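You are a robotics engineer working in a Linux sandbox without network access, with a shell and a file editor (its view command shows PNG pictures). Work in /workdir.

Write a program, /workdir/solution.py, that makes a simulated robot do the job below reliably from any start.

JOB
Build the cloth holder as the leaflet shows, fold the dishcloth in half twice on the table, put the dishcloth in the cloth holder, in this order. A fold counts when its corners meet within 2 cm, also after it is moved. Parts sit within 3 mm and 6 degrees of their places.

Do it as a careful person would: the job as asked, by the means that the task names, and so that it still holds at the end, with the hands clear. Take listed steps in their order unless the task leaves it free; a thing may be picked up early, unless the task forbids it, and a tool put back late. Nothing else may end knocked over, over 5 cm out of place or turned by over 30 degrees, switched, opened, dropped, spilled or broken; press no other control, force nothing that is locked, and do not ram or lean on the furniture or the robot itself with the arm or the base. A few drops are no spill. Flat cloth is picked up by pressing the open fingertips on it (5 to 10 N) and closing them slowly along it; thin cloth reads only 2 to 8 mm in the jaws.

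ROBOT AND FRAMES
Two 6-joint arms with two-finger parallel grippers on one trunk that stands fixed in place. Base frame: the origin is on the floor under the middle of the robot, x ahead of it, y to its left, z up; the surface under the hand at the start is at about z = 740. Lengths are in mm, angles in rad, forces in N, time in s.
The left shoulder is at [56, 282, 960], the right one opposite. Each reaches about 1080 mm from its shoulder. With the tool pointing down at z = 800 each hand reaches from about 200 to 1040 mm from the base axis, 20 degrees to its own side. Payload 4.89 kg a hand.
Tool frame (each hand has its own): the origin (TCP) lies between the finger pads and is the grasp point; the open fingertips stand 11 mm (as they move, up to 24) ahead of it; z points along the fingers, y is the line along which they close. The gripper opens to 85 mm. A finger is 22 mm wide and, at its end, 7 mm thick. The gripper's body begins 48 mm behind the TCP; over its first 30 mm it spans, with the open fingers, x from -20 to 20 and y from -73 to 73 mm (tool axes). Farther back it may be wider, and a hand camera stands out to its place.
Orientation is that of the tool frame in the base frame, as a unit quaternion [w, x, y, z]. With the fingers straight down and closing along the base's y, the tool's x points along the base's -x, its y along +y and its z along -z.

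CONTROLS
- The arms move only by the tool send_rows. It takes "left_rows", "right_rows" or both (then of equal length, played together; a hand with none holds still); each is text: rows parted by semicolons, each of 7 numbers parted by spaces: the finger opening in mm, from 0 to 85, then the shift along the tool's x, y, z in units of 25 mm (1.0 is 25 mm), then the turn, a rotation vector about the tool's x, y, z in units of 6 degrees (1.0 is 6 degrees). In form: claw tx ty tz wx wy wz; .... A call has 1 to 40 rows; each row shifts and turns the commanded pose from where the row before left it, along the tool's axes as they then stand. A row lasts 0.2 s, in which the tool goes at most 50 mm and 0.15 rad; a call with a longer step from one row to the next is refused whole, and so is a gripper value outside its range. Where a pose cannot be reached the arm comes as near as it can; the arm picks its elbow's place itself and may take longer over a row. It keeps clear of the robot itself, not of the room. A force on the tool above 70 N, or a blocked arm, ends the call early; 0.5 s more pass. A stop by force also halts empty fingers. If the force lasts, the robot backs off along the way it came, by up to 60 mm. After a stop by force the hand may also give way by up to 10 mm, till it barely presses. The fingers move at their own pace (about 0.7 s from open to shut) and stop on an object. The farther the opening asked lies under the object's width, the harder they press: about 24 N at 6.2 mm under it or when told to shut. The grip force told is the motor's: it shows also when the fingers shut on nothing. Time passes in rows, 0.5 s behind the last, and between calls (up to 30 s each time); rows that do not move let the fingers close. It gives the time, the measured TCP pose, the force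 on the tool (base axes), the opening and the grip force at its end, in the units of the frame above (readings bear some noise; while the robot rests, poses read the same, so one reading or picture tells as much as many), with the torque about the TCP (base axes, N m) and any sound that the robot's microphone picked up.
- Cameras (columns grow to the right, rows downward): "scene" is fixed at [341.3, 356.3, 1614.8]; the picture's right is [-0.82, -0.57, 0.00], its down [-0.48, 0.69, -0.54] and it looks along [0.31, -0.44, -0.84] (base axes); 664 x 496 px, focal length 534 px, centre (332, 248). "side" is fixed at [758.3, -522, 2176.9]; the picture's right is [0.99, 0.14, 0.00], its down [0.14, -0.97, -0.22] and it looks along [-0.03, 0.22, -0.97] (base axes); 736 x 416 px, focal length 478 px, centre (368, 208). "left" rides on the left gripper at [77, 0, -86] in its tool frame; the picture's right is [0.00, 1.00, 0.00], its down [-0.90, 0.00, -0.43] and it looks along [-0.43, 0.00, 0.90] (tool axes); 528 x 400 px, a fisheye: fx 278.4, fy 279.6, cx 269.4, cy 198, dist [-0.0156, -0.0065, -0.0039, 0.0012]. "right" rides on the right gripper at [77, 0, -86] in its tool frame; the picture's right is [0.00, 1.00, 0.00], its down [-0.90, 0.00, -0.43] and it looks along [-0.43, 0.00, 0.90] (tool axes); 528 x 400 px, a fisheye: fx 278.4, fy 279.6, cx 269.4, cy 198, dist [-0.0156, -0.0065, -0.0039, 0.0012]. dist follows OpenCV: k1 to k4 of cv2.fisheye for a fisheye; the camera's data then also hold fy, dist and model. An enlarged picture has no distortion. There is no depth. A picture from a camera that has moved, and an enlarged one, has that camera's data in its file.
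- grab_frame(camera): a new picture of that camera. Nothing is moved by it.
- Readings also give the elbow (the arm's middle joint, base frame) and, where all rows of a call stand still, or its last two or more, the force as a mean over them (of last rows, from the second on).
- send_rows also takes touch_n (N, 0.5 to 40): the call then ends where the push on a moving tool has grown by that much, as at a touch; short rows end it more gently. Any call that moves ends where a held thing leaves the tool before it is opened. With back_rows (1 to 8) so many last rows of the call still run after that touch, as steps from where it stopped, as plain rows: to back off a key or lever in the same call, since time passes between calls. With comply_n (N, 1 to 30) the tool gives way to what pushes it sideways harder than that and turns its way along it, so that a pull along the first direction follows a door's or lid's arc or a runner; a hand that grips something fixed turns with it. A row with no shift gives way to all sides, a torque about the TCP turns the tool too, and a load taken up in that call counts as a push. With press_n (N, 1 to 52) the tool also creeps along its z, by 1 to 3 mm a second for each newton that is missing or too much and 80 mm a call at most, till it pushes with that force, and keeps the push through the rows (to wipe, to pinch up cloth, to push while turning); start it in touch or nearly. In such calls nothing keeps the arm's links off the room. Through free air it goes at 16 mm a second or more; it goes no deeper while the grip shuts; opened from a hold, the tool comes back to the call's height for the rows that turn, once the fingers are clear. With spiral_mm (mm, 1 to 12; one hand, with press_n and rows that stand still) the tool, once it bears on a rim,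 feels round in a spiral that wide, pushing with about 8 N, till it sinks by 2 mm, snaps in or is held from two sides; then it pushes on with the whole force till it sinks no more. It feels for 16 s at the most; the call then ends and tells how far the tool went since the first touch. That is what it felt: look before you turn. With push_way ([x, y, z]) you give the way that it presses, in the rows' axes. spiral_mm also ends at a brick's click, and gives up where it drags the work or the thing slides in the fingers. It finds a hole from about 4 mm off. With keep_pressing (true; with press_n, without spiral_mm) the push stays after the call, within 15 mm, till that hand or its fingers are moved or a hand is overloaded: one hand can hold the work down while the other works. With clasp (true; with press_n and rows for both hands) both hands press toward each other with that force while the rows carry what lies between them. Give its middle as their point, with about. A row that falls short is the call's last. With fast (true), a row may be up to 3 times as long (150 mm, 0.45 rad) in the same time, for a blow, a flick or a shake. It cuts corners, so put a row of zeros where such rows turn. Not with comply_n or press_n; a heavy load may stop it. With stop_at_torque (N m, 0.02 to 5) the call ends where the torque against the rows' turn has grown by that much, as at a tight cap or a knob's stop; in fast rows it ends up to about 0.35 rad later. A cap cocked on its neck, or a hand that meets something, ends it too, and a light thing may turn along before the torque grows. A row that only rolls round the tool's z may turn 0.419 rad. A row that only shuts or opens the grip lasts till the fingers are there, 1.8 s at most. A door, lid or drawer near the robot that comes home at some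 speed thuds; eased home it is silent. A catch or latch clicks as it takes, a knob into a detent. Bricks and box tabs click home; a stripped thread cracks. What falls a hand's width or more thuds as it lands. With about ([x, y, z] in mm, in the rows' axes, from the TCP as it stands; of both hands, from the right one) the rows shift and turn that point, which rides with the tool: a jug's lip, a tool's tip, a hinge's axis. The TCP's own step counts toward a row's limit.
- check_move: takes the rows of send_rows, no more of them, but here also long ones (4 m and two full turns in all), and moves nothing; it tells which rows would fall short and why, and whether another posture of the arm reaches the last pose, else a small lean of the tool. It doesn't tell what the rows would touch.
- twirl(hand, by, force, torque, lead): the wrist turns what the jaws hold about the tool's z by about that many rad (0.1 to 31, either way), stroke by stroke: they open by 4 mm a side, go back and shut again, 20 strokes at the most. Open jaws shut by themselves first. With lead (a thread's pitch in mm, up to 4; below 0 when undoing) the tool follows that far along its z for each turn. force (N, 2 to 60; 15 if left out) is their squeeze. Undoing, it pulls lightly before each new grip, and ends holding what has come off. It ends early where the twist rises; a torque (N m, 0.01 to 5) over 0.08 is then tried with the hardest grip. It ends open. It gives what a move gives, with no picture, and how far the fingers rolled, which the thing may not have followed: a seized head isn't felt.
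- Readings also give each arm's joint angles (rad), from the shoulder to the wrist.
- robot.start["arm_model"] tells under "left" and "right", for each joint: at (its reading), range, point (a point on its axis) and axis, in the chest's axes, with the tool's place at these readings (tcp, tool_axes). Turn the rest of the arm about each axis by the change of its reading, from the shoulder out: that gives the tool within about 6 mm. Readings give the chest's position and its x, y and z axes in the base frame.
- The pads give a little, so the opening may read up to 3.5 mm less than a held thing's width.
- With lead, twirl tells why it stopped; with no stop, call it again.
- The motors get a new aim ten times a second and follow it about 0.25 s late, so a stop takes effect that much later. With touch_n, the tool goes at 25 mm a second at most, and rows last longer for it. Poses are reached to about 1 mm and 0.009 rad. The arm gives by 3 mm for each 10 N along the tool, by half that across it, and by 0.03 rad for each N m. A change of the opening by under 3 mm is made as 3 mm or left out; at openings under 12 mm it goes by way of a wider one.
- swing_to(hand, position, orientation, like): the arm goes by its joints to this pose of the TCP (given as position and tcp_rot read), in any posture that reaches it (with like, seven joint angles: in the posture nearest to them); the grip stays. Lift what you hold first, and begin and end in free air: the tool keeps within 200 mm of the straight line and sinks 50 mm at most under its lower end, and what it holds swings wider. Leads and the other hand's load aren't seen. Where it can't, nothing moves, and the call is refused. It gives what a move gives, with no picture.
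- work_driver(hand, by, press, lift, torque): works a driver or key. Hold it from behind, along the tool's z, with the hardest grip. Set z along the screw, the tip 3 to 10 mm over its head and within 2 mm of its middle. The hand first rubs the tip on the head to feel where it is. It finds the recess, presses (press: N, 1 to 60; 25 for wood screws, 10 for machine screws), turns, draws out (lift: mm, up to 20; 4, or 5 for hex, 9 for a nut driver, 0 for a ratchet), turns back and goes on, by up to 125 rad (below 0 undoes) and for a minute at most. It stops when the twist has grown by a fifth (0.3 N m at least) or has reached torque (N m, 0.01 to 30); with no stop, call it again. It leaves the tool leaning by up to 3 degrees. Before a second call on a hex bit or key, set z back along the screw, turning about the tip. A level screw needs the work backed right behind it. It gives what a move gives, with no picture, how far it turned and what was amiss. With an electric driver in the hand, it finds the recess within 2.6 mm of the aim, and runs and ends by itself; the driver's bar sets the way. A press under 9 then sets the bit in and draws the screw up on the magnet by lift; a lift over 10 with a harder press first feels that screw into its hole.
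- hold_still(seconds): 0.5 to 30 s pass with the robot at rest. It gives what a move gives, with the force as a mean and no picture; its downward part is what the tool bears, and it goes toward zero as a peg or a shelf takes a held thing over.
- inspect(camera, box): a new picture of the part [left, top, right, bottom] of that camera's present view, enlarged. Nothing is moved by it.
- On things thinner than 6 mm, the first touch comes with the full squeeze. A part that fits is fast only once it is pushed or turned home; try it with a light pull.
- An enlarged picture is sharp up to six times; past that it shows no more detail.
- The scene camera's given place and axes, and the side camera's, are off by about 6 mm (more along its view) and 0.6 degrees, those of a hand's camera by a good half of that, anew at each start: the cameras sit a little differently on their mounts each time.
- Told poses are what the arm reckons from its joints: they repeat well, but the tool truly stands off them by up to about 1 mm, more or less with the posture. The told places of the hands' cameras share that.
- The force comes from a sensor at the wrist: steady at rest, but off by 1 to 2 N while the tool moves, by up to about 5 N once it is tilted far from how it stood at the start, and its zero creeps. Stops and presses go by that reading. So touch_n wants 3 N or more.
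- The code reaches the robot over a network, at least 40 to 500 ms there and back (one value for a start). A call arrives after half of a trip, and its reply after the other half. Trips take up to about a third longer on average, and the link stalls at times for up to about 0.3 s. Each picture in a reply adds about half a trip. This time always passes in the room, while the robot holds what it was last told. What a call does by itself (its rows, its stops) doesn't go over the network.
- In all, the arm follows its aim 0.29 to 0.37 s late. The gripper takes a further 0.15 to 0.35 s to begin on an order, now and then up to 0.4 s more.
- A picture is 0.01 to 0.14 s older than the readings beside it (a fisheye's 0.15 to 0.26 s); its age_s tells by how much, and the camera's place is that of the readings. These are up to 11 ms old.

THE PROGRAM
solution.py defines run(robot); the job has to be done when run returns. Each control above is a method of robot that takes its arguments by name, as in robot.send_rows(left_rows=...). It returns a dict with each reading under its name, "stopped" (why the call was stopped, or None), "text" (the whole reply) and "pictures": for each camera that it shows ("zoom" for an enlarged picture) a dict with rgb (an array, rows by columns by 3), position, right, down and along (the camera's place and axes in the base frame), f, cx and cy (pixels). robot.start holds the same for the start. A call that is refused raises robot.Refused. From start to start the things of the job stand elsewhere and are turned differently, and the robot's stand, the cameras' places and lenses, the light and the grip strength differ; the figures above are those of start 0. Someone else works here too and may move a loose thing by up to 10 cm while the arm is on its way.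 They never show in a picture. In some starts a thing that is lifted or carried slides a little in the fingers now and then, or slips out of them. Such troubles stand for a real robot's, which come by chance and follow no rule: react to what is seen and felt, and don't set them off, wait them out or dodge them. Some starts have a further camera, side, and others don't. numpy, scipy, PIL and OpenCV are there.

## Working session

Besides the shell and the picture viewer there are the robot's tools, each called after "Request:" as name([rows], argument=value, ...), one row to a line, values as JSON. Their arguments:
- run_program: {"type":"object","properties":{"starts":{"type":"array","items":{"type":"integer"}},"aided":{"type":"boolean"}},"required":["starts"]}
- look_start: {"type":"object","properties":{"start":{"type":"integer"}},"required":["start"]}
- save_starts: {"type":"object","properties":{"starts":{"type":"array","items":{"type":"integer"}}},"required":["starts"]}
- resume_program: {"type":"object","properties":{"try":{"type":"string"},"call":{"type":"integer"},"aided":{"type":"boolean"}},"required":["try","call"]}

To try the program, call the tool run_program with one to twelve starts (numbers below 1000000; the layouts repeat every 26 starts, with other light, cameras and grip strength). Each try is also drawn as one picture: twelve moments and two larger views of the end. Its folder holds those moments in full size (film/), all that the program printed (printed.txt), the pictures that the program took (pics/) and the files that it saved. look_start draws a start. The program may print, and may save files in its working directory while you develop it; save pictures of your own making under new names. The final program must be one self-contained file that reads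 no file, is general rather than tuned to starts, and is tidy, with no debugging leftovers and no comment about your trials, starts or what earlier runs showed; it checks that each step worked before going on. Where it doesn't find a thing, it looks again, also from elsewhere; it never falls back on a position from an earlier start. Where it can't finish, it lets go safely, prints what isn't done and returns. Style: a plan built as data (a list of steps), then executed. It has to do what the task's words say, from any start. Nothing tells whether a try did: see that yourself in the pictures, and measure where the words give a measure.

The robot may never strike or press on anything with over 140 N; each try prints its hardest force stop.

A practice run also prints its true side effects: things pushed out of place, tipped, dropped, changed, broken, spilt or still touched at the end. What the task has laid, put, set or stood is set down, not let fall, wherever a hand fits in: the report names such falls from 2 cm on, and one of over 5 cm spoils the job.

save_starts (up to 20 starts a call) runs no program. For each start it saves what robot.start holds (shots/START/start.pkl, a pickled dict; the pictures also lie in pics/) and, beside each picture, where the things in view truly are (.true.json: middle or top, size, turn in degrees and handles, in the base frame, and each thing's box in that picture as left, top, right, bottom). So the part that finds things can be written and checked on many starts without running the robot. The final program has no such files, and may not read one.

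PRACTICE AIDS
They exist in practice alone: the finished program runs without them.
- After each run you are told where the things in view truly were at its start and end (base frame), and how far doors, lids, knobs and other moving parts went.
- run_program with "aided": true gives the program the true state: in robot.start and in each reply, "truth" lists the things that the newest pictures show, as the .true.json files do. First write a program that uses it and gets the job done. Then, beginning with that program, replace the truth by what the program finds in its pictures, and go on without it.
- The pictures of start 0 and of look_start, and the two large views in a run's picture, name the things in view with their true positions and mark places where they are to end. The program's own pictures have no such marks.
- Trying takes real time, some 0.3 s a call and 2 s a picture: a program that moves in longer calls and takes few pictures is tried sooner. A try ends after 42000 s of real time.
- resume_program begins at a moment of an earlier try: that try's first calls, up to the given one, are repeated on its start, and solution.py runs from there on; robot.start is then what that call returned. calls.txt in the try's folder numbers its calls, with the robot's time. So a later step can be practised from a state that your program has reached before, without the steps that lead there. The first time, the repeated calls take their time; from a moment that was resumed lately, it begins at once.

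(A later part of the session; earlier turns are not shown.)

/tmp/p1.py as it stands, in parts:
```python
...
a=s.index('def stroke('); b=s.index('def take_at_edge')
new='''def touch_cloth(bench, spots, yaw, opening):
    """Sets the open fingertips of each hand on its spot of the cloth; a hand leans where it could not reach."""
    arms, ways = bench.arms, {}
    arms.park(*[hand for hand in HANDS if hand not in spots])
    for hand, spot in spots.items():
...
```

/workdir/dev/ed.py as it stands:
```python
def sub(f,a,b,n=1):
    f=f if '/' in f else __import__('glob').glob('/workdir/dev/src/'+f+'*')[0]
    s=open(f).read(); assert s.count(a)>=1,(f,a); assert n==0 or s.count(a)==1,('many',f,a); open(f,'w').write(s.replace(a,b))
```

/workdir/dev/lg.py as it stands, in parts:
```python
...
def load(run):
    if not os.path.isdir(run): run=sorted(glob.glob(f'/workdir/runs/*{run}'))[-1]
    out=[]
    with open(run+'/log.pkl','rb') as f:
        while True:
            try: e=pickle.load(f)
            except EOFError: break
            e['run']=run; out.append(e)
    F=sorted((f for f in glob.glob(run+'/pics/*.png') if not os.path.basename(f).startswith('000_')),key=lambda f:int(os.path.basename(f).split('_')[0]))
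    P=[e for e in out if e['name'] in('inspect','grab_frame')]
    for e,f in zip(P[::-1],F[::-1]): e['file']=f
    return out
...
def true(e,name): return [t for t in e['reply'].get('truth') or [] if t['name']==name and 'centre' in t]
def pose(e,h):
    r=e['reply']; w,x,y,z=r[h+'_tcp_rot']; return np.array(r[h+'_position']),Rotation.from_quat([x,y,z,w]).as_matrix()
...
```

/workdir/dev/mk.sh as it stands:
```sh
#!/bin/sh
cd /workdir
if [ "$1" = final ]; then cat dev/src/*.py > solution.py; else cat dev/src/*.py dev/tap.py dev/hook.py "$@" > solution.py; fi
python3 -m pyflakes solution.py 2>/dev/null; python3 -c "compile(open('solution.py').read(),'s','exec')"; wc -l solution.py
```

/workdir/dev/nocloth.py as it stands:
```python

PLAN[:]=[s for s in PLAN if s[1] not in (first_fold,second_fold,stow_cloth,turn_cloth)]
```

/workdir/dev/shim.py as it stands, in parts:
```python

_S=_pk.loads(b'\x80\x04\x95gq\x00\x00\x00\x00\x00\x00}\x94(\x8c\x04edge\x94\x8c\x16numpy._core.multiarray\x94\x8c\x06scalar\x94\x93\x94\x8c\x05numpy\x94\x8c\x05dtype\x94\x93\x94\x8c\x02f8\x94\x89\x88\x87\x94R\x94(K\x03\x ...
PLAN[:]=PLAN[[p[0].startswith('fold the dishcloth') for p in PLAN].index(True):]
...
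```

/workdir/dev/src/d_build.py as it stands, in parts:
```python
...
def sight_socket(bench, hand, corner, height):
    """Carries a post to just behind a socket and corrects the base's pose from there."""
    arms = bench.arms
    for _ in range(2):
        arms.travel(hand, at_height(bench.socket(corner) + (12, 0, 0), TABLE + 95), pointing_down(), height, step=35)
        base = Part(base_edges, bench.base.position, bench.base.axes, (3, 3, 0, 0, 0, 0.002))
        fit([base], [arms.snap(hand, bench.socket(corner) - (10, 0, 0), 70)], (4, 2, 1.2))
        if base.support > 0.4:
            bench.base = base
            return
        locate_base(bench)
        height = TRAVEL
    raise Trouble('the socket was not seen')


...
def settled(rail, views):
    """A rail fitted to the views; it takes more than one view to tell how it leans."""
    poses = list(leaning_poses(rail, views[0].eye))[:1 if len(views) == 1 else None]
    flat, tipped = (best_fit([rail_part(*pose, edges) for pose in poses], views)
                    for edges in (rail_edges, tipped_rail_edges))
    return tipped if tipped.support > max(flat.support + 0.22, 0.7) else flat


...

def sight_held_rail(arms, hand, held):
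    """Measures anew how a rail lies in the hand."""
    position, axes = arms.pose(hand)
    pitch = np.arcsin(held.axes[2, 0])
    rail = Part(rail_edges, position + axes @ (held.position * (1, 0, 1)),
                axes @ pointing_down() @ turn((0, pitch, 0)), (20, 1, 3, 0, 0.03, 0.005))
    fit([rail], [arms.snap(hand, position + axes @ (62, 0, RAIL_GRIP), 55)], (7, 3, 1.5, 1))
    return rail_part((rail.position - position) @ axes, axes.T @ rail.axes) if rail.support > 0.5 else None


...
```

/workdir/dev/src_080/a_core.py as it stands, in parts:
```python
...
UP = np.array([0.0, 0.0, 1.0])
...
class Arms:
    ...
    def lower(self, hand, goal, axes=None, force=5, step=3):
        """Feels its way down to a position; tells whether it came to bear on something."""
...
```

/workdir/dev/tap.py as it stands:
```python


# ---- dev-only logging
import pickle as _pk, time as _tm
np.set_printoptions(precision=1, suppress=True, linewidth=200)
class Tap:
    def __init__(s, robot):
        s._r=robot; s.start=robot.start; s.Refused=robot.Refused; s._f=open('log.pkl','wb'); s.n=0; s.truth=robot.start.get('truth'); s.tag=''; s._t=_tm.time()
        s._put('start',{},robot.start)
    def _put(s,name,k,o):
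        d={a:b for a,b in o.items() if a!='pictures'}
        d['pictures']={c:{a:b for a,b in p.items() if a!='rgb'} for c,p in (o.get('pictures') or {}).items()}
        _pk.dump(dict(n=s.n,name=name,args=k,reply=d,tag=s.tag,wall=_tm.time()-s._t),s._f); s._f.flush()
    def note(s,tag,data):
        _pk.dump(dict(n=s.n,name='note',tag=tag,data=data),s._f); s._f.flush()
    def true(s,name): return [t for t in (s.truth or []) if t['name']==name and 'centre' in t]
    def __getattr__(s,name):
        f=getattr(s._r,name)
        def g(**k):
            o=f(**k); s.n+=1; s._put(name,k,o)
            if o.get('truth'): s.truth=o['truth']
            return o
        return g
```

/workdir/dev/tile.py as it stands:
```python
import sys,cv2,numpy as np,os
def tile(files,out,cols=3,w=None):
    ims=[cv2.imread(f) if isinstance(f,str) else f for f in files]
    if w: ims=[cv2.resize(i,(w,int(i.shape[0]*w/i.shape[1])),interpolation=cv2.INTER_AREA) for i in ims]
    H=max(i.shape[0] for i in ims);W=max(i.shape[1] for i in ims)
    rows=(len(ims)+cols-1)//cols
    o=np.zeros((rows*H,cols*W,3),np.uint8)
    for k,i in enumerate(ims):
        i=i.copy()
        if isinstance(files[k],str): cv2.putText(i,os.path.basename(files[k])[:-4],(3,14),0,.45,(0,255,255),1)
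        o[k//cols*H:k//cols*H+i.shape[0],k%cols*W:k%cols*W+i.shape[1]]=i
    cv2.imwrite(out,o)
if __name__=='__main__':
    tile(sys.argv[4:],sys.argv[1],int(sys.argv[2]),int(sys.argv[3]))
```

Request:
run_program(starts=[1222,1223,1224,1225,1226,1227,1228,1229,1230,1231,1232,1233])

```text
start 1222: the program ran to its end; ended at 755 s after 348 calls; force stops 0; side effects: none; picture: runs/089_start1222/film.png
truly, at the start (base frame, mm): cloth holder middle [757.0, 80.0, 754.0], turned -109.0 degrees; corner post middle [640.0, -364.0, 784.0], turned -89.0 degrees; corner post middle [700.0, -363.0, 784.0], turned -89.0 degrees; corner post middle [760.0, -362.0, 784.0], turned -89.0 degrees; corner post middle [820.0, -361.0, 784.0], turned -89.0 degrees; holder rail middle [686.0, -599.0, 754.0], turned 52.0 degrees; holder rail middle [732.0, -477.0, 757.0], turned -89.0 degrees; holder rail middle [731.0, -422.0, 757.0], turned -89.0 degrees; dishcloth middle [756.0, -130.0, 748.0], its own corners [[605.0, 18.0, 783.0], [600.0, -272.0, 745.0], [903.0, -279.0, 743.0], [896.0, 17.0, 743.0]], 99% lying open; table top [945.0, -140.0, 740.0], turned 90.0 degrees; cloth holder top [757.0, 80.0, 754.0], turned -109.0 degrees; rail board middle [732.0, -447.0, 750.0], turned -89.0 degrees
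truly, at the end (base frame, mm): cloth holder middle [735.0, 183.0, 754.0], turned -88.0 degrees; corner post middle [835.0, 291.0, 788.0], turned -89.0 degrees; corner post middle [627.0, 283.0, 788.0], turned -88.0 degrees; corner post middle [842.0, 83.0, 788.0], turned -89.0 degrees; corner post middle [634.0, 76.0, 788.0], turned -89.0 degrees; holder rail middle [838.0, 187.0, 815.0], turned 2.0 degrees; holder rail middle [739.0, 79.0, 801.0], turned -88.0 degrees; holder rail middle [732.0, 287.0, 801.0], turned -88.0 degrees; dishcloth middle [733.0, 179.0, 770.0], its own corners [[652.0, 122.0, 757.0], [662.0, 117.0, 774.0], [647.0, 120.0, 768.0], [647.0, 123.0, 763.0]], 26% lying open; table top [945.0, -140.0, 740.0], turned 90.0 degrees; cloth holder top [735.0, 183.0, 754.0], turned -88.0 degrees; rail board middle [732.0, -448.0, 750.0], turned -89.0 degrees

start 1223: the program ran to its end; ended at 773 s after 319 calls; force stops 0; side effects: none; picture: runs/089_start1223/film.png
truly, at the start (base frame, mm): cloth holder middle [753.0, 257.0, 754.0], turned -85.0 degrees; corner post middle [588.0, -252.0, 784.0], turned -92.0 degrees; corner post middle [648.0, -254.0, 784.0], turned -92.0 degrees; corner post middle [708.0, -256.0, 784.0], turned -92.0 degrees; corner post middle [768.0, -258.0, 784.0], turned -92.0 degrees; holder rail middle [673.0, -425.0, 757.0], turned -92.0 degrees; holder rail middle [674.0, -370.0, 757.0], turned -92.0 degrees; holder rail middle [676.0, -315.0, 757.0], turned -92.0 degrees; dishcloth middle [706.0, -31.0, 743.0], its own corners [[551.0, 128.0, 743.0], [548.0, -174.0, 745.0], [852.0, -183.0, 743.0], [854.0, 119.0, 743.0]], 100% lying open; table top [895.0, -40.0, 740.0], turned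 90.0 degrees; cloth holder top [753.0, 257.0, 754.0], turned -85.0 degrees; rail board middle [675.0, -340.0, 750.0], turned -92.0 degrees; cloth holder leaflet middle [1005.0, -75.0, 873.0], turned -90.0 degrees
truly, at the end (base frame, mm): cloth holder middle [734.0, 284.0, 754.0], turned -89.0 degrees; corner post middle [628.0, 387.0, 788.0], turned -92.0 degrees; corner post middle [836.0, 390.0, 788.0], turned -92.0 degrees; corner post middle [839.0, 182.0, 788.0], turned -93.0 degrees; corner post middle [631.0, 179.0, 788.0], turned -92.0 degrees; holder rail middle [837.0, 286.0, 815.0], turned -179.0 degrees; holder rail middle [735.0, 180.0, 801.0], turned -89.0 degrees; holder rail middle [732.0, 388.0, 801.0], turned -89.0 degrees; dishcloth middle [732.0, 279.0, 771.0], its own corners [[653.0, 223.0, 757.0], [662.0, 218.0, 774.0], [646.0, 223.0, 767.0], [651.0, 220.0, 762.0]], 26% lying open; table top [895.0, -40.0, 740.0], turned 90.0 degrees; cloth holder top [734.0, 284.0, 754.0], turned -89.0 degrees; red t-shirt middle [795.0, 667.0, 742.0], its own corners (two of the hem, then the upper outer ends) [[628.0, 435.0, 742.0], [961.0, 435.0, 742.0], [1047.0, 781.0, 743.0], [542.0, 781.0, 743.0]], the middle of its top edge [795.0, 869.0, 742.0], 100% lying open

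start 1224: the program ran to its end; ended at 648 s after 303 calls; force stops 0; side effects: none; picture: runs/089_start1224/film.png
truly, at the start (base frame, mm): cloth holder middle [641.0, 167.0, 754.0], turned -88.0 degrees; corner post middle [505.0, -355.0, 784.0], turned -90.0 degrees; corner post middle [565.0, -355.0, 784.0], turned -90.0 degrees; corner post middle [625.0, -355.0, 784.0], turned -90.0 degrees; corner post middle [685.0, -355.0, 784.0], turned -90.0 degrees; holder rail middle [576.0, -589.0, 747.0], turned 81.0 degrees; holder rail middle [595.0, -470.0, 757.0], turned -90.0 degrees; holder rail middle [595.0, -415.0, 757.0], turned -90.0 degrees; dishcloth middle [606.0, -131.0, 743.0], its own corners [[451.0, 28.0, 743.0], [448.0, -274.0, 745.0], [752.0, -283.0, 743.0], [754.0, 19.0, 743.0]], 100% lying open; table top [795.0, -140.0, 740.0], turned 90.0 degrees; cloth holder top [641.0, 167.0, 754.0], turned -88.0 degrees; rail board middle [595.0, -440.0, 750.0], turned -90.0 degrees
truly, at the end (base frame, mm): cloth holder middle [640.0, 189.0, 754.0], turned -93.0 degrees; corner post middle [749.0, 288.0, 788.0], turned -90.0 degrees; corner post middle [541.0, 297.0, 788.0], turned -90.0 degrees; corner post middle [739.0, 81.0, 788.0], turned -89.0 degrees; corner post middle [531.0, 90.0, 788.0], turned -89.0 degrees; holder rail middle [744.0, 185.0, 815.0], turned -3.0 degrees; holder rail middle [635.0, 85.0, 801.0], turned -93.0 degrees; holder rail middle [645.0, 293.0, 801.0], turned -93.0 degrees; dishcloth middle [643.0, 179.0, 771.0], its own corners [[567.0, 122.0, 757.0], [565.0, 126.0, 774.0], [553.0, 128.0, 764.0], [562.0, 121.0, 763.0]], 25% lying open; table top [795.0, -140.0, 740.0], turned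 90.0 degrees; cloth holder top [640.0, 189.0, 754.0], turned -93.0 degrees; red t-shirt middle [695.0, 567.0, 742.0], its own corners (two of the hem, then the upper outer ends) [[528.0, 335.0, 742.0], [861.0, 335.0, 742.0], [947.0, 681.0, 743.0], [442.0, 681.0, 743.0]], the middle of its top edge [695.0, 769.0, 742.0], 100% lying open; rail board middle [595.0, -440.0, 750.0], turned -90.0 degrees

start 1225: the program ran to its end; ended at 767 s after 295 calls; force stops 0; side effects: none; picture: runs/089_start1225/film.png
truly, at the start (base frame, mm): cloth holder middle [562.0, 319.0, 754.0], turned -105.0 degrees; corner post middle [482.0, -218.0, 784.0], turned -88.0 degrees; corner post middle [542.0, -216.0, 784.0], turned -88.0 degrees; corner post middle [602.0, -213.0, 784.0], turned -88.0 degrees; corner post middle [661.0, -211.0, 784.0], turned -88.0 degrees; holder rail middle [578.0, -384.0, 757.0], turned -88.0 degrees; holder rail middle [576.0, -329.0, 757.0], turned -88.0 degrees; holder rail middle [570.0, -259.0, 757.0], turned 86.0 degrees; dishcloth middle [606.0, 19.0, 743.0], its own corners [[451.0, 177.0, 743.0], [448.0, -125.0, 745.0], [752.0, -133.0, 743.0], [754.0, 169.0, 743.0]], 100% lying open; table top [795.0, 10.0, 740.0], turned 90.0 degrees; cloth holder top [562.0, 319.0, 754.0], turned -105.0 degrees; rail board middle [575.0, -299.0, 750.0], turned -88.0 degrees; cloth holder leaflet middle [923.0, 28.0, 873.0], turned -87.0 degrees
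truly, at the end (base frame, mm): cloth holder middle [627.0, 343.0, 754.0], turned -92.0 degrees; corner post middle [527.0, 451.0, 788.0], turned -88.0 degrees; corner post middle [735.0, 444.0, 788.0], turned -87.0 degrees; corner post middle [728.0, 236.0, 788.0], turned -88.0 degrees; corner post middle [521.0, 243.0, 788.0], turned -87.0 degrees; holder rail middle [731.0, 340.0, 815.0], turned 178.0 degrees; holder rail middle [625.0, 240.0, 801.0], turned -92.0 degrees; holder rail middle [631.0, 447.0, 801.0], turned 88.0 degrees; dishcloth middle [624.0, 336.0, 770.0], its own corners [[540.0, 285.0, 757.0], [548.0, 282.0, 775.0], [534.0, 284.0, 768.0], [534.0, 284.0, 763.0]], 27% lying open; table top [795.0, 10.0, 740.0], turned 90.0 degrees; cloth holder top [627.0, 343.0, 754.0], turned -92.0 degrees; red t-shirt middle [695.0, 716.0, 742.0], its own corners (two of the hem, then the upper outer ends) [[531.0, 486.0, 742.0], [861.0, 485.0, 742.0], [947.0, 831.0, 742.0], [443.0, 831.0, 743.0]], the middle of its top edge [695.0, 919.0, 742.0], 100% lying open

start 1226: the program ran to its end; ended at 703 s after 327 calls; force stops 0; side effects: none; picture: runs/089_start1226/film.png
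truly, at the start (base frame, mm): cloth holder middle [653.0, 244.0, 754.0], turned -92.0 degrees; corner post middle [505.0, -255.0, 784.0], turned -90.0 degrees; corner post middle [565.0, -255.0, 784.0], turned -90.0 degrees; corner post middle [625.0, -255.0, 784.0], turned -90.0 degrees; corner post middle [685.0, -255.0, 784.0], turned -90.0 degrees; holder rail middle [598.0, -509.0, 747.0], turned 73.0 degrees; holder rail middle [595.0, -370.0, 757.0], turned -90.0 degrees; holder rail middle [538.0, -298.0, 757.0], turned 91.0 degrees; dishcloth middle [606.0, -31.0, 743.0], its own corners [[451.0, 127.0, 743.0], [448.0, -175.0, 745.0], [752.0, -183.0, 743.0], [754.0, 119.0, 745.0]], 100% lying open; table top [795.0, -40.0, 740.0], turned 90.0 degrees; cloth holder top [653.0, 244.0, 754.0], turned -92.0 degrees; rail board middle [595.0, -340.0, 750.0], turned -90.0 degrees; red t-shirt middle [695.0, 666.0, 742.0], its own corners (two of the hem, then the upper outer ends) [[528.0, 435.0, 742.0], [861.0, 435.0, 742.0], [947.0, 781.0, 743.0], [443.0, 781.0, 743.0]], the middle of its top edge [695.0, 869.0, 742.0], 100% lying open
truly, at the end (base frame, mm): cloth holder middle [636.0, 292.0, 754.0], turned -88.0 degrees; corner post middle [529.0, 393.0, 788.0], turned -90.0 degrees; corner post middle [737.0, 399.0, 788.0], turned -90.0 degrees; corner post middle [742.0, 191.0, 788.0], turned -90.0 degrees; corner post middle [535.0, 185.0, 788.0], turned -90.0 degrees; holder rail middle [740.0, 295.0, 815.0], turned 2.0 degrees; holder rail middle [639.0, 188.0, 801.0], turned -88.0 degrees; holder rail middle [633.0, 396.0, 801.0], turned 91.0 degrees; dishcloth middle [640.0, 283.0, 772.0], its own corners [[560.0, 235.0, 757.0], [563.0,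 228.0, 774.0], [550.0, 230.0, 766.0], [559.0, 228.0, 762.0]], 24% lying open; table top [795.0, -40.0, 740.0], turned 90.0 degrees; cloth holder top [636.0, 292.0, 754.0], turned -88.0 degrees; red t-shirt middle [695.0, 666.0, 742.0], its own corners (two of the hem, then the upper outer ends) [[528.0, 435.0, 742.0], [861.0, 435.0, 742.0], [947.0, 781.0, 743.0], [443.0, 781.0, 743.0]], the middle of its top edge [695.0, 869.0, 742.0], 100% lying open; rail board middle [595.0, -340.0, 750.0], turned -90.0 degrees
put on the right rail: the rail was moved

start 1227: the program ran to its end; ended at 781 s after 357 calls; force stops 0; side effects: none; picture: runs/089_start1227/film.png
truly, at the start (base frame, mm): cloth holder middle [629.0, 216.0, 754.0], turned -74.0 degrees; corner post middle [555.0, -305.0, 784.0], turned -90.0 degrees; corner post middle [615.0, -305.0, 784.0], turned -90.0 degrees; corner post middle [675.0, -305.0, 784.0], turned -90.0 degrees; corner post middle [735.0, -305.0, 784.0], turned -90.0 degrees; holder rail middle [588.0, -518.0, 755.0], turned 59.0 degrees; holder rail middle [645.0, -420.0, 757.0], turned -90.0 degrees; holder rail middle [645.0, -365.0, 757.0], turned -90.0 degrees; dishcloth middle [655.0, -81.0, 743.0], its own corners [[497.0, 74.0, 743.0], [499.0, -225.0, 745.0], [802.0, -232.0, 743.0], [800.0, 70.0, 743.0]], 100% lying open; table top [845.0, -90.0, 740.0], turned 90.0 degrees; cloth holder top [629.0, 216.0, 754.0], turned -74.0 degrees; rail board middle [645.0, -390.0, 750.0], turned -90.0 degrees; red t-shirt middle [745.0, 616.0, 742.0], its own corners (two of the hem, then the upper outer ends) [[578.0, 385.0, 742.0], [911.0, 385.0, 742.0], [997.0, 731.0, 743.0], [493.0, 731.0, 743.0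]], the middle of its top edge [745.0, 819.0, 742.0], 100% lying open; cloth holder leaflet middle [1021.0, -52.0, 873.0], turned -85.0 degrees
truly, at the end (base frame, mm): cloth holder middle [674.0, 240.0, 754.0], turned -89.0 degrees; corner post middle [777.0, 345.0, 788.0], turned -102.0 degrees; corner post middle [569.0, 343.0, 788.0], turned -90.0 degrees; corner post middle [779.0, 137.0, 788.0], turned -90.0 degrees; corner post middle [571.0, 135.0, 788.0], turned -90.0 degrees; holder rail middle [778.0, 241.0, 815.0], turned 1.0 degrees; holder rail middle [675.0, 136.0, 801.0], turned -89.0 degrees; holder rail middle [673.0, 344.0, 801.0], turned -90.0 degrees; dishcloth middle [672.0, 226.0, 770.0], its own corners [[597.0, 172.0, 757.0], [602.0, 172.0, 777.0], [589.0, 162.0, 766.0], [589.0, 161.0, 759.0]], 28% lying open; table top [845.0, -90.0, 740.0], turned 90.0 degrees; cloth holder top [674.0, 240.0, 754.0], turned -89.0 degrees; red t-shirt middle [745.0, 616.0, 742.0], its own corners (two of the hem, then the upper outer ends) [[578.0, 385.0, 742.0], [911.0, 385.0, 742.0], [997.0, 731.0, 743.0], [493.0, 731.0, 743.0]], the middle of its top edge [745.0, 819.0, 742.0], 100% lying open; rail board middle [645.0, -390.0, 750.0], turned -90.0 degrees
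put on the back rail: a move was stopped in row 12 (right hand): the held thing left the tool; the commanded pose is now the measured one

start 1228: the program ran to its end; ended at 1216 s after 588 calls; force stops 0; side effects: none; picture: runs/089_start1228/film.png
truly, at the start (base frame, mm): cloth holder middle [657.0, 115.0, 754.0], turned -79.0 degrees; corner post middle [530.0, -303.0, 784.0], turned -91.0 degrees; corner post middle [590.0, -304.0, 784.0], turned -91.0 degrees; corner post middle [650.0, -305.0, 784.0], turned -91.0 degrees; corner post middle [710.0, -306.0, 784.0], turned -91.0 degrees; holder rail middle [559.0, -481.0, 757.0], turned 84.0 degrees; holder rail middle [618.0, -420.0, 757.0], turned -91.0 degrees; holder rail middle [619.0, -365.0, 757.0], turned -91.0 degrees; dishcloth middle [656.0, -79.0, 749.0], its own corners [[505.0, 72.0, 743.0], [498.0, -219.0, 745.0], [801.0, -230.0, 743.0], [803.0, 63.0, 770.0]], 100% lying open; table top [845.0, -90.0, 740.0], turned 90.0 degrees; cloth holder top [657.0, 115.0, 754.0], turned -79.0 degrees; rail board middle [619.0, -390.0, 750.0], turned -91.0 degrees
truly, at the end (base frame, mm): cloth holder middle [674.0, 244.0, 754.0], turned -92.0 degrees; corner post middle [573.0, 351.0, 788.0], turned -91.0 degrees; corner post middle [781.0, 345.0, 788.0], turned -91.0 degrees; corner post middle [775.0, 137.0, 788.0], turned -91.0 degrees; corner post middle [567.0, 143.0, 788.0], turned -91.0 degrees; holder rail middle [778.0, 242.0, 815.0], turned -2.0 degrees; holder rail middle [671.0, 141.0, 801.0], turned -92.0 degrees; holder rail middle [677.0, 349.0, 801.0], turned -92.0 degrees; dishcloth middle [678.0, 239.0, 772.0], its own corners [[602.0, 185.0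, 757.0], [600.0, 184.0, 774.0], [589.0, 187.0, 766.0], [597.0, 186.0, 762.0]], 25% lying open; table top [845.0, -90.0, 740.0], turned 90.0 degrees; cloth holder top [674.0, 244.0, 754.0], turned -92.0 degrees; red t-shirt middle [745.0, 617.0, 742.0], its own corners (two of the hem, then the upper outer ends) [[578.0, 385.0, 742.0], [911.0, 385.0, 742.0], [997.0, 731.0, 743.0], [492.0, 731.0, 743.0]], the middle of its top edge [745.0, 819.0, 742.0], 100% lying open; rail board middle [619.0, -390.0, 750.0], turned -91.0 degrees
put on the right rail: the rail was not gripped
put on the right rail: the rail does not go onto its posts
put on the right rail: the rail does not go onto its posts

start 1229: the program ran to its end; ended at 841 s after 384 calls; force stops 0; side effects: none; picture: runs/089_start1229/film.png
truly, at the start (base frame, mm): cloth holder middle [769.0, 314.0, 755.0], turned -68.0 degrees; corner post middle [663.0, -203.0, 784.0], turned -93.0 degrees; corner post middle [723.0, -206.0, 784.0], turned -93.0 degrees; corner post middle [783.0, -208.0, 784.0], turned -93.0 degrees; corner post middle [843.0, -211.0, 784.0], turned -93.0 degrees; holder rail middle [720.0, -462.0, 753.0], turned -152.0 degrees; holder rail middle [748.0, -322.0, 757.0], turned -93.0 degrees; holder rail middle [731.0, -247.0, 757.0], turned -98.0 degrees; dishcloth middle [755.0, 19.0, 743.0], its own corners [[601.0, 178.0, 743.0], [598.0, -124.0, 745.0], [902.0, -132.0, 743.0], [902.0, 170.0, 743.0]], 100% lying open; table top [945.0, 10.0, 740.0], turned 90.0 degrees; cloth holder top [769.0, 314.0, 755.0], turned -68.0 degrees; rail board middle [749.0, -292.0, 750.0], turned -93.0 degrees
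truly, at the end (base frame, mm): cloth holder middle [728.0, 335.0, 754.0], turned -88.0 degrees; corner post middle [828.0, 443.0, 788.0], turned -93.0 degrees; corner post middle [620.0, 435.0, 788.0], turned -95.0 degrees; corner post middle [835.0, 235.0, 788.0], turned -99.0 degrees; corner post middle [627.0, 227.0, 788.0], turned -92.0 degrees; holder rail middle [832.0, 339.0, 815.0], turned -178.0 degrees; holder rail middle [731.0, 231.0, 801.0], turned -88.0 degrees; holder rail middle [724.0, 439.0, 801.0], turned -88.0 degrees; dishcloth middle [728.0, 328.0, 770.0], its own corners [[653.0, 268.0, 757.0], [654.0, 267.0, 774.0], [642.0, 267.0, 767.0], [649.0, 267.0, 762.0]], 26% lying open; table top [945.0, 10.0, 740.0], turned 90.0 degrees; cloth holder top [728.0, 335.0, 754.0], turned -88.0 degrees
put on the right rail: a move was stopped in row 8 (left hand): the held thing left the tool; the commanded pose is now the measured one

start 1230: the program ran to its end; ended at 721 s after 326 calls; force stops 0; side effects: none; picture: runs/089_start1230/film.png
truly, at the start (base frame, mm): cloth holder middle [639.0, 202.0, 754.0], turned -94.0 degrees; corner post middle [544.0, -308.0, 784.0], turned -91.0 degrees; corner post middle [604.0, -308.0, 784.0], turned -91.0 degrees; corner post middle [664.0, -309.0, 784.0], turned -91.0 degrees; corner post middle [724.0, -310.0, 784.0], turned -91.0 degrees; holder rail middle [559.0, -544.0, 754.0], turned 41.0 degrees; holder rail middle [632.0, -424.0, 757.0], turned -91.0 degrees; holder rail middle [633.0, -369.0, 757.0], turned -91.0 degrees; dishcloth middle [656.0, -81.0, 743.0], its own corners [[501.0, 78.0, 743.0], [498.0, -224.0, 745.0], [802.0, -233.0, 743.0], [804.0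, 69.0, 743.0]], 100% lying open; table top [845.0, -90.0, 740.0], turned 90.0 degrees; cloth holder top [639.0, 202.0, 754.0], turned -94.0 degrees; rail board middle [633.0, -394.0, 750.0], turned -91.0 degrees; red t-shirt middle [745.0, 617.0, 742.0], its own corners (two of the hem, then the upper outer ends) [[578.0, 385.0, 742.0], [911.0, 385.0, 742.0], [997.0, 731.0, 743.0], [492.0, 731.0, 743.0]], the middle of its top edge [745.0, 819.0, 742.0], 100% lying open
truly, at the end (base frame, mm): cloth holder middle [676.0, 241.0, 754.0], turned -90.0 degrees; corner post middle [780.0, 345.0, 788.0], turned -90.0 degrees; corner post middle [572.0, 345.0, 788.0], turned -90.0 degrees; corner post middle [780.0, 137.0, 788.0], turned -91.0 degrees; corner post middle [572.0, 137.0, 788.0], turned -92.0 degrees; holder rail middle [780.0, 241.0, 815.0], turned 0.0 degrees; holder rail middle [676.0, 137.0, 801.0], turned -90.0 degrees; holder rail middle [676.0, 345.0, 801.0], turned -90.0 degrees; dishcloth middle [674.0, 235.0, 772.0], its own corners [[598.0, 177.0, 757.0], [602.0, 176.0, 774.0], [589.0, 177.0, 768.0], [593.0, 176.0, 762.0]], 25% lying open; table top [845.0, -90.0, 740.0], turned 90.0 degrees; cloth holder top [676.0, 241.0, 754.0], turned -90.0 degrees; red t-shirt middle [745.0, 617.0, 742.0], its own corners (two of the hem, then the upper outer ends) [[578.0, 385.0, 742.0], [911.0, 385.0, 742.0], [997.0, 731.0, 743.0], [492.0, 731.0, 743.0]], the middle of its top edge [745.0, 819.0, 742.0], 100% lying open; rail board middle [633.0, -394.0, 750.0], turned -91.0 degrees

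start 1231: the program ran to its end; ended at 879 s after 354 calls; force stops 0; side effects: none; picture: runs/089_start1231/film.png
truly, at the start (base frame, mm): cloth holder middle [759.0, 161.0, 754.0], turned -79.0 degrees; corner post middle [655.0, -355.0, 784.0], turned -90.0 degrees; corner post middle [715.0, -355.0, 784.0], turned -90.0 degrees; corner post middle [775.0, -355.0, 784.0], turned -90.0 degrees; corner post middle [835.0, -355.0, 784.0], turned -90.0 degrees; holder rail middle [742.0, -558.0, 757.0], turned -113.0 degrees; holder rail middle [745.0, -470.0, 757.0], turned -90.0 degrees; holder rail middle [668.0, -405.0, 757.0], turned 89.0 degrees; dishcloth middle [756.0, -131.0, 743.0], its own corners [[601.0, 27.0, 743.0], [598.0, -275.0, 745.0], [902.0, -283.0, 743.0], [904.0, 19.0, 743.0]], 100% lying open; table top [945.0, -140.0, 740.0], turned 90.0 degrees; cloth holder top [759.0, 161.0, 754.0], turned -79.0 degrees; rail board middle [745.0, -440.0, 750.0], turned -90.0 degrees
truly, at the end (base frame, mm): cloth holder middle [746.0, 194.0, 754.0], turned -87.0 degrees; corner post middle [844.0, 303.0, 788.0], turned -89.0 degrees; corner post middle [637.0, 291.0, 788.0], turned -90.0 degrees; corner post middle [856.0, 95.0, 788.0], turned -80.0 degrees; corner post middle [649.0, 84.0, 788.0], turned -90.0 degrees; holder rail middle [849.0, 200.0, 815.0], turned -177.0 degrees; holder rail middle [752.0, 90.0, 801.0], turned -87.0 degrees; holder rail middle [741.0, 298.0, 801.0], turned 93.0 degrees; dishcloth middle [746.0, 188.0, 771.0], its own corners [[668.0, 132.0, 757.0], [674.0, 126.0, 774.0], [659.0, 130.0, 767.0], [666.0, 130.0, 762.0]], 25% lying open; table top [945.0, -140.0, 740.0], turned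 90.0 degrees; cloth holder top [746.0, 194.0, 754.0], turned -87.0 degrees
put on the back rail: a move was stopped in row 5 (left hand): the held thing left the tool; the commanded pose is now the measured one

start 1232: the program ran to its end; ended at 835 s after 354 calls; force stops 0; side effects: none; picture: runs/089_start1232/film.png
truly, at the start (base frame, mm): cloth holder middle [764.0, 144.0, 754.0], turned -65.0 degrees; corner post middle [655.0, -305.0, 784.0], turned -90.0 degrees; corner post middle [715.0, -305.0, 784.0], turned -90.0 degrees; corner post middle [775.0, -305.0, 784.0], turned -90.0 degrees; corner post middle [835.0, -305.0, 784.0], turned -90.0 degrees; holder rail middle [739.0, -534.0, 753.0], turned -113.0 degrees; holder rail middle [745.0, -420.0, 757.0], turned -90.0 degrees; holder rail middle [745.0, -365.0, 757.0], turned -90.0 degrees; dishcloth middle [756.0, -80.0, 747.0], its own corners [[611.0, 78.0, 743.0], [598.0, -221.0, 745.0], [901.0, -231.0, 743.0], [902.0, 69.0, 753.0]], 100% lying open; table top [945.0, -90.0, 740.0], turned 90.0 degrees; cloth holder top [764.0, 144.0, 754.0], turned -65.0 degrees
truly, at the end (base frame, mm): cloth holder middle [758.0, 238.0, 754.0], turned -88.0 degrees; corner post middle [859.0, 345.0, 788.0], turned -90.0 degrees; corner post middle [651.0, 339.0, 788.0], turned -90.0 degrees; corner post middle [865.0, 137.0, 788.0], turned -89.0 degrees; corner post middle [658.0, 131.0, 788.0], turned -90.0 degrees; holder rail middle [862.0, 242.0, 815.0], turned -178.0 degrees; holder rail middle [762.0, 134.0, 801.0], turned -88.0 degrees; holder rail middle [755.0, 342.0, 801.0], turned -88.0 degrees; dishcloth middle [762.0, 232.0, 771.0], its own corners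 [[690.0, 169.0, 757.0], [690.0, 171.0, 774.0], [677.0, 172.0, 765.0], [687.0, 167.0, 763.0]], 26% lying open; table top [945.0, -90.0, 740.0], turned 90.0 degrees; cloth holder top [758.0, 238.0, 754.0], turned -88.0 degrees

start 1233: the program ran to its end; ended at 740 s after 323 calls; force stops 0; side effects: none; picture: runs/089_start1233/film.png
truly, at the start (base frame, mm): cloth holder middle [700.0, 239.0, 754.0], turned -93.0 degrees; corner post middle [538.0, -259.0, 784.0], turned -89.0 degrees; corner post middle [598.0, -258.0, 784.0], turned -89.0 degrees; corner post middle [658.0, -257.0, 784.0], turned -89.0 degrees; corner post middle [718.0, -256.0, 784.0], turned -89.0 degrees; holder rail middle [595.0, -498.0, 747.0], turned 74.0 degrees; holder rail middle [629.0, -373.0, 757.0], turned -89.0 degrees; holder rail middle [629.0, -318.0, 757.0], turned -89.0 degrees; dishcloth middle [656.0, -31.0, 743.0], its own corners [[501.0, 127.0, 743.0], [498.0, -174.0, 745.0], [802.0, -183.0, 743.0], [803.0, 115.0, 758.0]], 100% lying open; table top [845.0, -40.0, 740.0], turned 90.0 degrees; cloth holder top [700.0, 239.0, 754.0], turned -93.0 degrees; rail board middle [629.0, -343.0, 750.0], turned -89.0 degrees
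truly, at the end (base frame, mm): cloth holder middle [682.0, 298.0, 754.0], turned -88.0 degrees; corner post middle [575.0, 398.0, 788.0], turned -89.0 degrees; corner post middle [783.0, 405.0, 788.0], turned -89.0 degrees; corner post middle [790.0, 197.0, 788.0], turned -88.0 degrees; corner post middle [582.0, 190.0, 788.0], turned -90.0 degrees; holder rail middle [786.0, 301.0, 815.0], turned 2.0 degrees; holder rail middle [686.0, 193.0, 801.0], turned -88.0 degrees; holder rail middle [679.0, 401.0, 801.0], turned -88.0 degrees; dishcloth middle [681.0, 290.0, 771.0], its own corners [[603.0, 237.0, 757.0], [607.0, 232.0, 774.0], [594.0, 233.0, 767.0], [597.0, 233.0, 762.0]], 25% lying open; table top [845.0, -40.0, 740.0], turned 90.0 degrees; cloth holder top [682.0, 298.0, 754.0], turned -88.0 degrees; red t-shirt middle [745.0, 666.0, 742.0], its own corners (two of the hem, then the upper outer ends) [[579.0, 435.0, 742.0], [911.0, 434.0, 742.0], [997.0, 781.0, 743.0], [493.0, 781.0, 743.0]], the middle of its top edge [745.0, 869.0, 742.0], 100% lying open
```

```bash
cd /workdir/dev && python - <<'E'
import glob,os
from tile import tile
F=sorted(glob.glob('/workdir/runs/089_start1228/pics/*.png'),key=lambda f:int(os.path.basename(f).split('_')[0]))
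print(len(F)); G=[f for f in F if 185<int(os.path.basename(f).split('_')[0])<420]; print(len(G))
tile(G[:48],'/tmp/a.png',8,190)
E
```

```text
147
56
```

View /tmp/a.png

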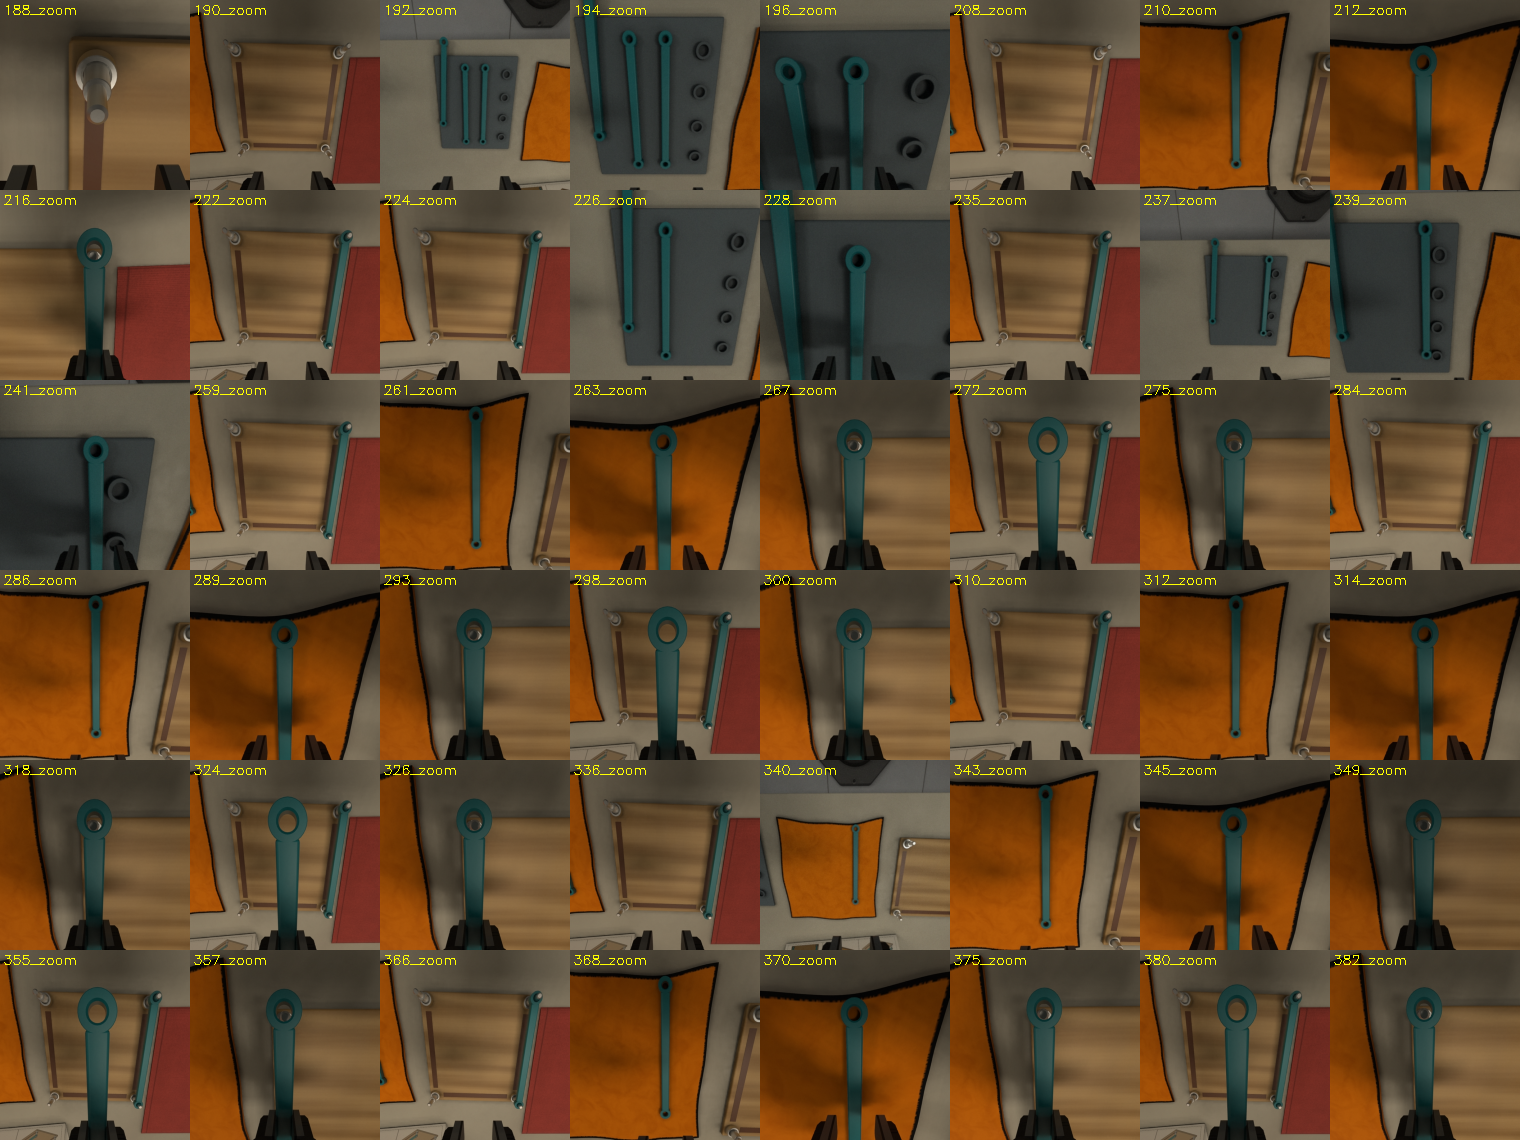

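```bash
cd /workdir/dev && python - <<'E'
from ed import sub
sub('e_','(59, 39, 17)','(59, 41, 17)')
E
./mk.sh dev/nocloth.py; sed -n '236,275p' ../runs/089_start1228/calls.txt | tr '\n' ';' | sed 's/ s send_rows//g'
```

```text
1608 solution.py
236 467.2;237 469.6;238 472.4;239 475.0;240 476.4;241 477.9;242 481.1;243 481.2 s inspect;244 483.9;245 484.0 s inspect;246 487.4;247 487.5 s inspect;248 489.9;249 491.5;250 494.2;251 494.3 s inspect;252 495.4;253 498.7;254 501.1;255 503.5;256 503.6 s inspect;257 506.7;258 506.8 s inspect;259 507.8;260 511.1;261 513.6;262 516.4;263 518.9;264 520.3;265 521.9;266 525.0;267 525.1 s inspect;268 527.8;269 527.9 s inspect;270 531.0;271 531.1 s inspect;272 533.6;273 535.4;274 538.1;275 538.2 s inspect;
```

Request:
run_program(starts=[1228], aided=true)

```text
start 1228: the program ran to its end; ended at 633 s after 303 calls; force stops 0; side effects: none; picture: runs/090_start1228/film.png
truly, at the start (base frame, mm): cloth holder middle [657.0, 115.0, 754.0], turned -79.0 degrees; corner post middle [530.0, -303.0, 784.0], turned -91.0 degrees; corner post middle [590.0, -304.0, 784.0], turned -91.0 degrees; corner post middle [650.0, -305.0, 784.0], turned -91.0 degrees; corner post middle [710.0, -306.0, 784.0], turned -91.0 degrees; holder rail middle [559.0, -481.0, 757.0], turned 84.0 degrees; holder rail middle [618.0, -420.0, 757.0], turned -91.0 degrees; holder rail middle [619.0, -365.0, 757.0], turned -91.0 degrees; dishcloth middle [656.0, -79.0, 749.0], its own corners [[505.0, 72.0, 743.0], [498.0, -219.0, 745.0], [801.0, -230.0, 743.0], [803.0, 63.0, 770.0]], 100% lying open; table top [845.0, -90.0, 740.0], turned 90.0 degrees; cloth holder top [657.0, 115.0, 754.0], turned -79.0 degrees; rail board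 middle [619.0, -390.0, 750.0], turned -91.0 degrees
truly, at the end (base frame, mm): cloth holder middle [674.0, 244.0, 754.0], turned -92.0 degrees; corner post middle [573.0, 351.0, 788.0], turned -91.0 degrees; corner post middle [781.0, 345.0, 788.0], turned -91.0 degrees; corner post middle [774.0, 137.0, 788.0], turned -83.0 degrees; corner post middle [566.0, 143.0, 788.0], turned -90.0 degrees; holder rail middle [778.0, 240.0, 815.0], turned -2.0 degrees; holder rail middle [670.0, 141.0, 801.0], turned -92.0 degrees; holder rail middle [677.0, 349.0, 801.0], turned -92.0 degrees; dishcloth middle [655.0, -78.0, 743.0], its own corners [[501.0, 80.0, 743.0], [498.0, -218.0, 745.0], [801.0, -229.0, 743.0], [799.0, 73.0, 743.0]], 100% lying open; table top [845.0, -90.0, 740.0], turned 90.0 degrees; cloth holder top [674.0, 244.0, 754.0], turned -92.0 degrees; red t-shirt middle [745.0, 617.0, 742.0], its own corners (two of the hem, then the upper outer ends) [[578.0, 385.0, 742.0], [911.0, 385.0, 742.0], [997.0, 731.0, 743.0], [492.0, 731.0, 743.0]], the middle of its top edge [745.0, 819.0, 742.0], 100% lying open; rail board middle [619.0, -390.0, 750.0], turned -91.0 degrees
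put on the back rail: the rail does not go onto its posts
wall 1005
```

```bash
cd /workdir/dev && cat > sr.py <<'E'
from lg import *
for run in sorted(sum((glob.glob('/workdir/runs/'+a+'*') for a in sys.argv[1:]),[])):
    L=load(run); R={e['n']:e for e in L if e['name']!='note'}; out=[]
    for e in L:
        if e['name']=='note' and e['tag']=='fit' and e['data']['by']=='sight_held_rail':
            n=e['n']; P,A=pose(R[n-1],'left'); h=(e['data']['pos']-P)@A
            top=808+14*('back' in R[n]['tag']); k=n+2
            if 'touch_n' not in R[k]['args']: out.append('none'); continue
            while 'touch_n' in R[k+1]['args']: k+=1
            F=np.subtract(R[k]['reply']['left_wrist_force'],R[n+1]['reply']['left_wrist_force']); z=R[k]['reply']['left_position'][2]
            tr=min(true(R[k],'holder rail'),key=lambda t:np.hypot(*(np.array(t['centre'])-P)[:2]))
            t0=min(true(R[n+1],'holder rail'),key=lambda t:np.hypot(*(np.array(t['centre'])-P)[:2]))
            out.append('h%.1f/%.0f dz%.1f F%.1f %s z%d'%(h[2],R[n+1]['reply']['left_position'][2]-t0['centre'][2]-7,z-top-h[2],np.linalg.norm(F),'S' if R[k]['reply']['stopped'] else 'a',tr['centre'][2]))
    print(run[-4:],' | '.join(out))
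E
python sr.py 090 088
```

```text
1171 h17.2/10 dz-2.8 F4.8 a z805 | h17.0/10 dz-2.9 F4.0 a z804 | h18.1/12 dz-3.8 F3.7 a z817
1174 h16.0/11 dz-2.7 F4.9 a z803 | h16.5/12 dz-3.0 F3.6 a z802 | h18.0/12 dz-3.6 F4.8 a z817
1183 h16.8/12 dz-3.3 F2.3 S z802 | h17.8/11 dz-4.1 F4.3 a z804 | h17.0/12 dz-2.9 F4.1 a z817
1185 h17.5/11 dz-3.7 F4.0 a z804 | h16.2/11 dz-2.7 F4.2 a z804 | h17.2/11 dz-3.4 F3.1 a z817
1189 h16.9/11 dz-2.9 F2.6 a z803 | h18.7/11 dz-4.7 F3.5 a z804 | h18.2/11 dz-3.2 F3.6 a z804 | h16.0/10 dz-3.7 F4.1 a z816
1193 h15.3/11 dz-2.6 F3.8 a z802 | h15.8/11 dz-1.5 F1.8 S z804 | h13.9/10 dz-1.8 F1.6 S z817
1228 h16.7/11 dz-4.3 F3.2 a z802 | h17.4/11 dz10.6 F2.5 S z815 | h16.6/11 dz-3.6 F2.8 a z817 | h18.2/10 dz-4.8 F3.0 a z818 | h15.9/10 dz-3.9 F2.9 a z817 | h16.9/9 dz-3.3 F2.6 a z819 | h16.1/10 dz-3.4 F2.9 a z818 | h16.6/10 dz-5.1 F3.0 a z816
```

```bash
cd /workdir/dev && python - <<'E'
from ed import sub
sub('d_',"touched = arms.lower('left', home - 4 * UP, axes)","touched = arms.lower('left', home - 10 * UP, axes)")
E
cat > mg.py <<'E'
from lg import *
import collections
S=collections.defaultdict(list); W=collections.defaultdict(list)
for run in sorted(sum((glob.glob('/workdir/runs/'+a+'*') for a in sys.argv[1:]),[])):
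    if not os.path.exists(run+'/log.pkl'): continue
    L=load(run); grp=collections.defaultdict(float); prev=None
    for e in L:
        if e['name']=='note':
            if e['tag']=='fit':
                d=e['data']
                if d['by']=='best_fit':
                    if d['kind']=='base_edges': grp[e['n']]=max(grp[e['n']],d['sup'])
                else: S[d['by']].append(d['sup'])
            continue
        if e['name']=='send_rows':
            for h in('left','right'):
                r=e['args'].get(h+'_rows')
                if r and r.split(';')[-1].startswith('0.0'): W[e['tag'][:4]].append(e['reply'][h+'_width'])
                if r and 'touch_n' in e['args'] and 'touch_n' not in prev['args']:
                    F=np.linalg.norm(np.subtract(e['reply'][h+'_wrist_force'],prev['reply'][h+'_wrist_force']))
                    W['F '+e['tag'][:4]+(' stop' if e['reply']['stopped'] else ' arrived')].append(F)
            prev=e
    S['base']+=list(grp.values())
np.set_printoptions(precision=2)
for k,v in {**S,**W}.items(): print(k,len(v),np.sort(v)[:4],np.percentile(v,[10,50,90]),np.sort(v)[-2:])
E
python mg.py 088 090
```

```text
calibrate 14 [0.8  0.84 0.85 0.86] [0.84 0.87 0.88] [0.88 0.89]
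find_standing_posts 130 [0.19 0.22 0.25 0.25] [0.31 0.75 0.88] [0.9  0.92]
check_post 71 [0.73 0.73 0.73 0.75] [0.77 0.9  0.96] [0.98 0.98]
sight_socket 43 [0.7  0.73 0.73 0.73] [0.77 0.87 0.93] [0.97 0.97]
rail_sits 66 [0.06 0.06 0.06 0.06] [0.08 0.27 0.75] [0.93 0.93]
pick_rail 45 [0.04 0.79 0.81 0.81] [0.82 0.92 0.98] [1. 1.]
sight_held_rail 27 [0.9  0.91 0.93 0.93] [0.93 1.   1.  ] [1. 1.]
base 156 [0.29 0.3  0.36 0.36] [0.48 0.6  0.88] [0.91 0.91]
F slid stop 6 [1.12 1.55 1.82 1.92] [1.34 1.87 2.63] [2.13 3.13]
F slid arrived 18 [0.22 0.22 0.28 0.28] [0.27 0.63 1.19] [1.3  1.44]
slid 36 [ 0.  21.8 22.3 22.8] [22.8 22.9 22.9] [22.9 22.9]
F set  arrived 43 [0.2  0.22 0.24 0.3 ] [0.3  0.62 1.02] [1.27 1.47]
set  247 [13.5 13.5 13.5 13.5] [13.9 14.  14.1] [14.1 14.1]
F set  stop 43 [0.42 0.5  0.51 0.51] [0.55 0.95 1.62] [1.73 2.77]
F put  arrived 82 [0.2  0.2  0.22 0.24] [0.36 0.9  4.29] [4.82 5.02]
put  184 [ 0.  13.9 13.9 13.9] [13.9 14.  14.1] [14.1 14.1]
F put  stop 12 [0.54 0.71 0.71 1.02] [0.71 2.11 2.45] [2.45 3.26]
F fold stop 18 [1.23 1.69 1.83 1.93] [1.79 2.4  2.95] [2.97 3.19]
fold 54 [4. 4. 4. 4.] [4.3  5.5  7.07] [7.6 7.6]
F turn stop 18 [2.44 2.55 2.55 2.55] [2.55 2.78 3.69] [3.81 4.93]
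F lay  stop 6 [2.83 3.11 3.3  3.45] [2.97 3.37 4.06] [3.46 4.66]
lay  18 [8.8 9.2 9.2 9.2] [9.2  9.2  9.82] [10.1 10.1]
```

```bash
cd /workdir/dev && cat > rs.py <<'E'
from lg import *
P=[];N=[]
for run in sorted(sum((glob.glob('/workdir/runs/'+a+'*') for a in sys.argv[1:]),[])):
    if not os.path.exists(run+'/log.pkl'): continue
    L=load(run); R={e['n']:e for e in L if e['name']!='note'}
    for e in L:
        if e['name']=='note' and e['tag']=='fit' and e['data']['by']=='rail_sits':
            n=e['n']; after=R[n-2]['args'].get('left_rows','').startswith('32.0') and R[n-2]['tag']==R[n]['tag'] and ';' not in R[n-2]['args']['left_rows']
            (P if after else N).append(round(float(e['data']['sup']),2))
print(len(P),sorted(P)[:12]); print(len(N),sorted(N)[-12:])
E
python rs.py 07 08 09; ./mk.sh final
```

```text
54 [0.52, 0.52, 0.53, 0.54, 0.54, 0.54, 0.54, 0.55, 0.58, 0.59, 0.6, 0.6]
126 [0.31, 0.32, 0.32, 0.32, 0.32, 0.32, 0.33, 0.34, 0.34, 0.64, 0.72, 0.76]
1558 solution.py
```

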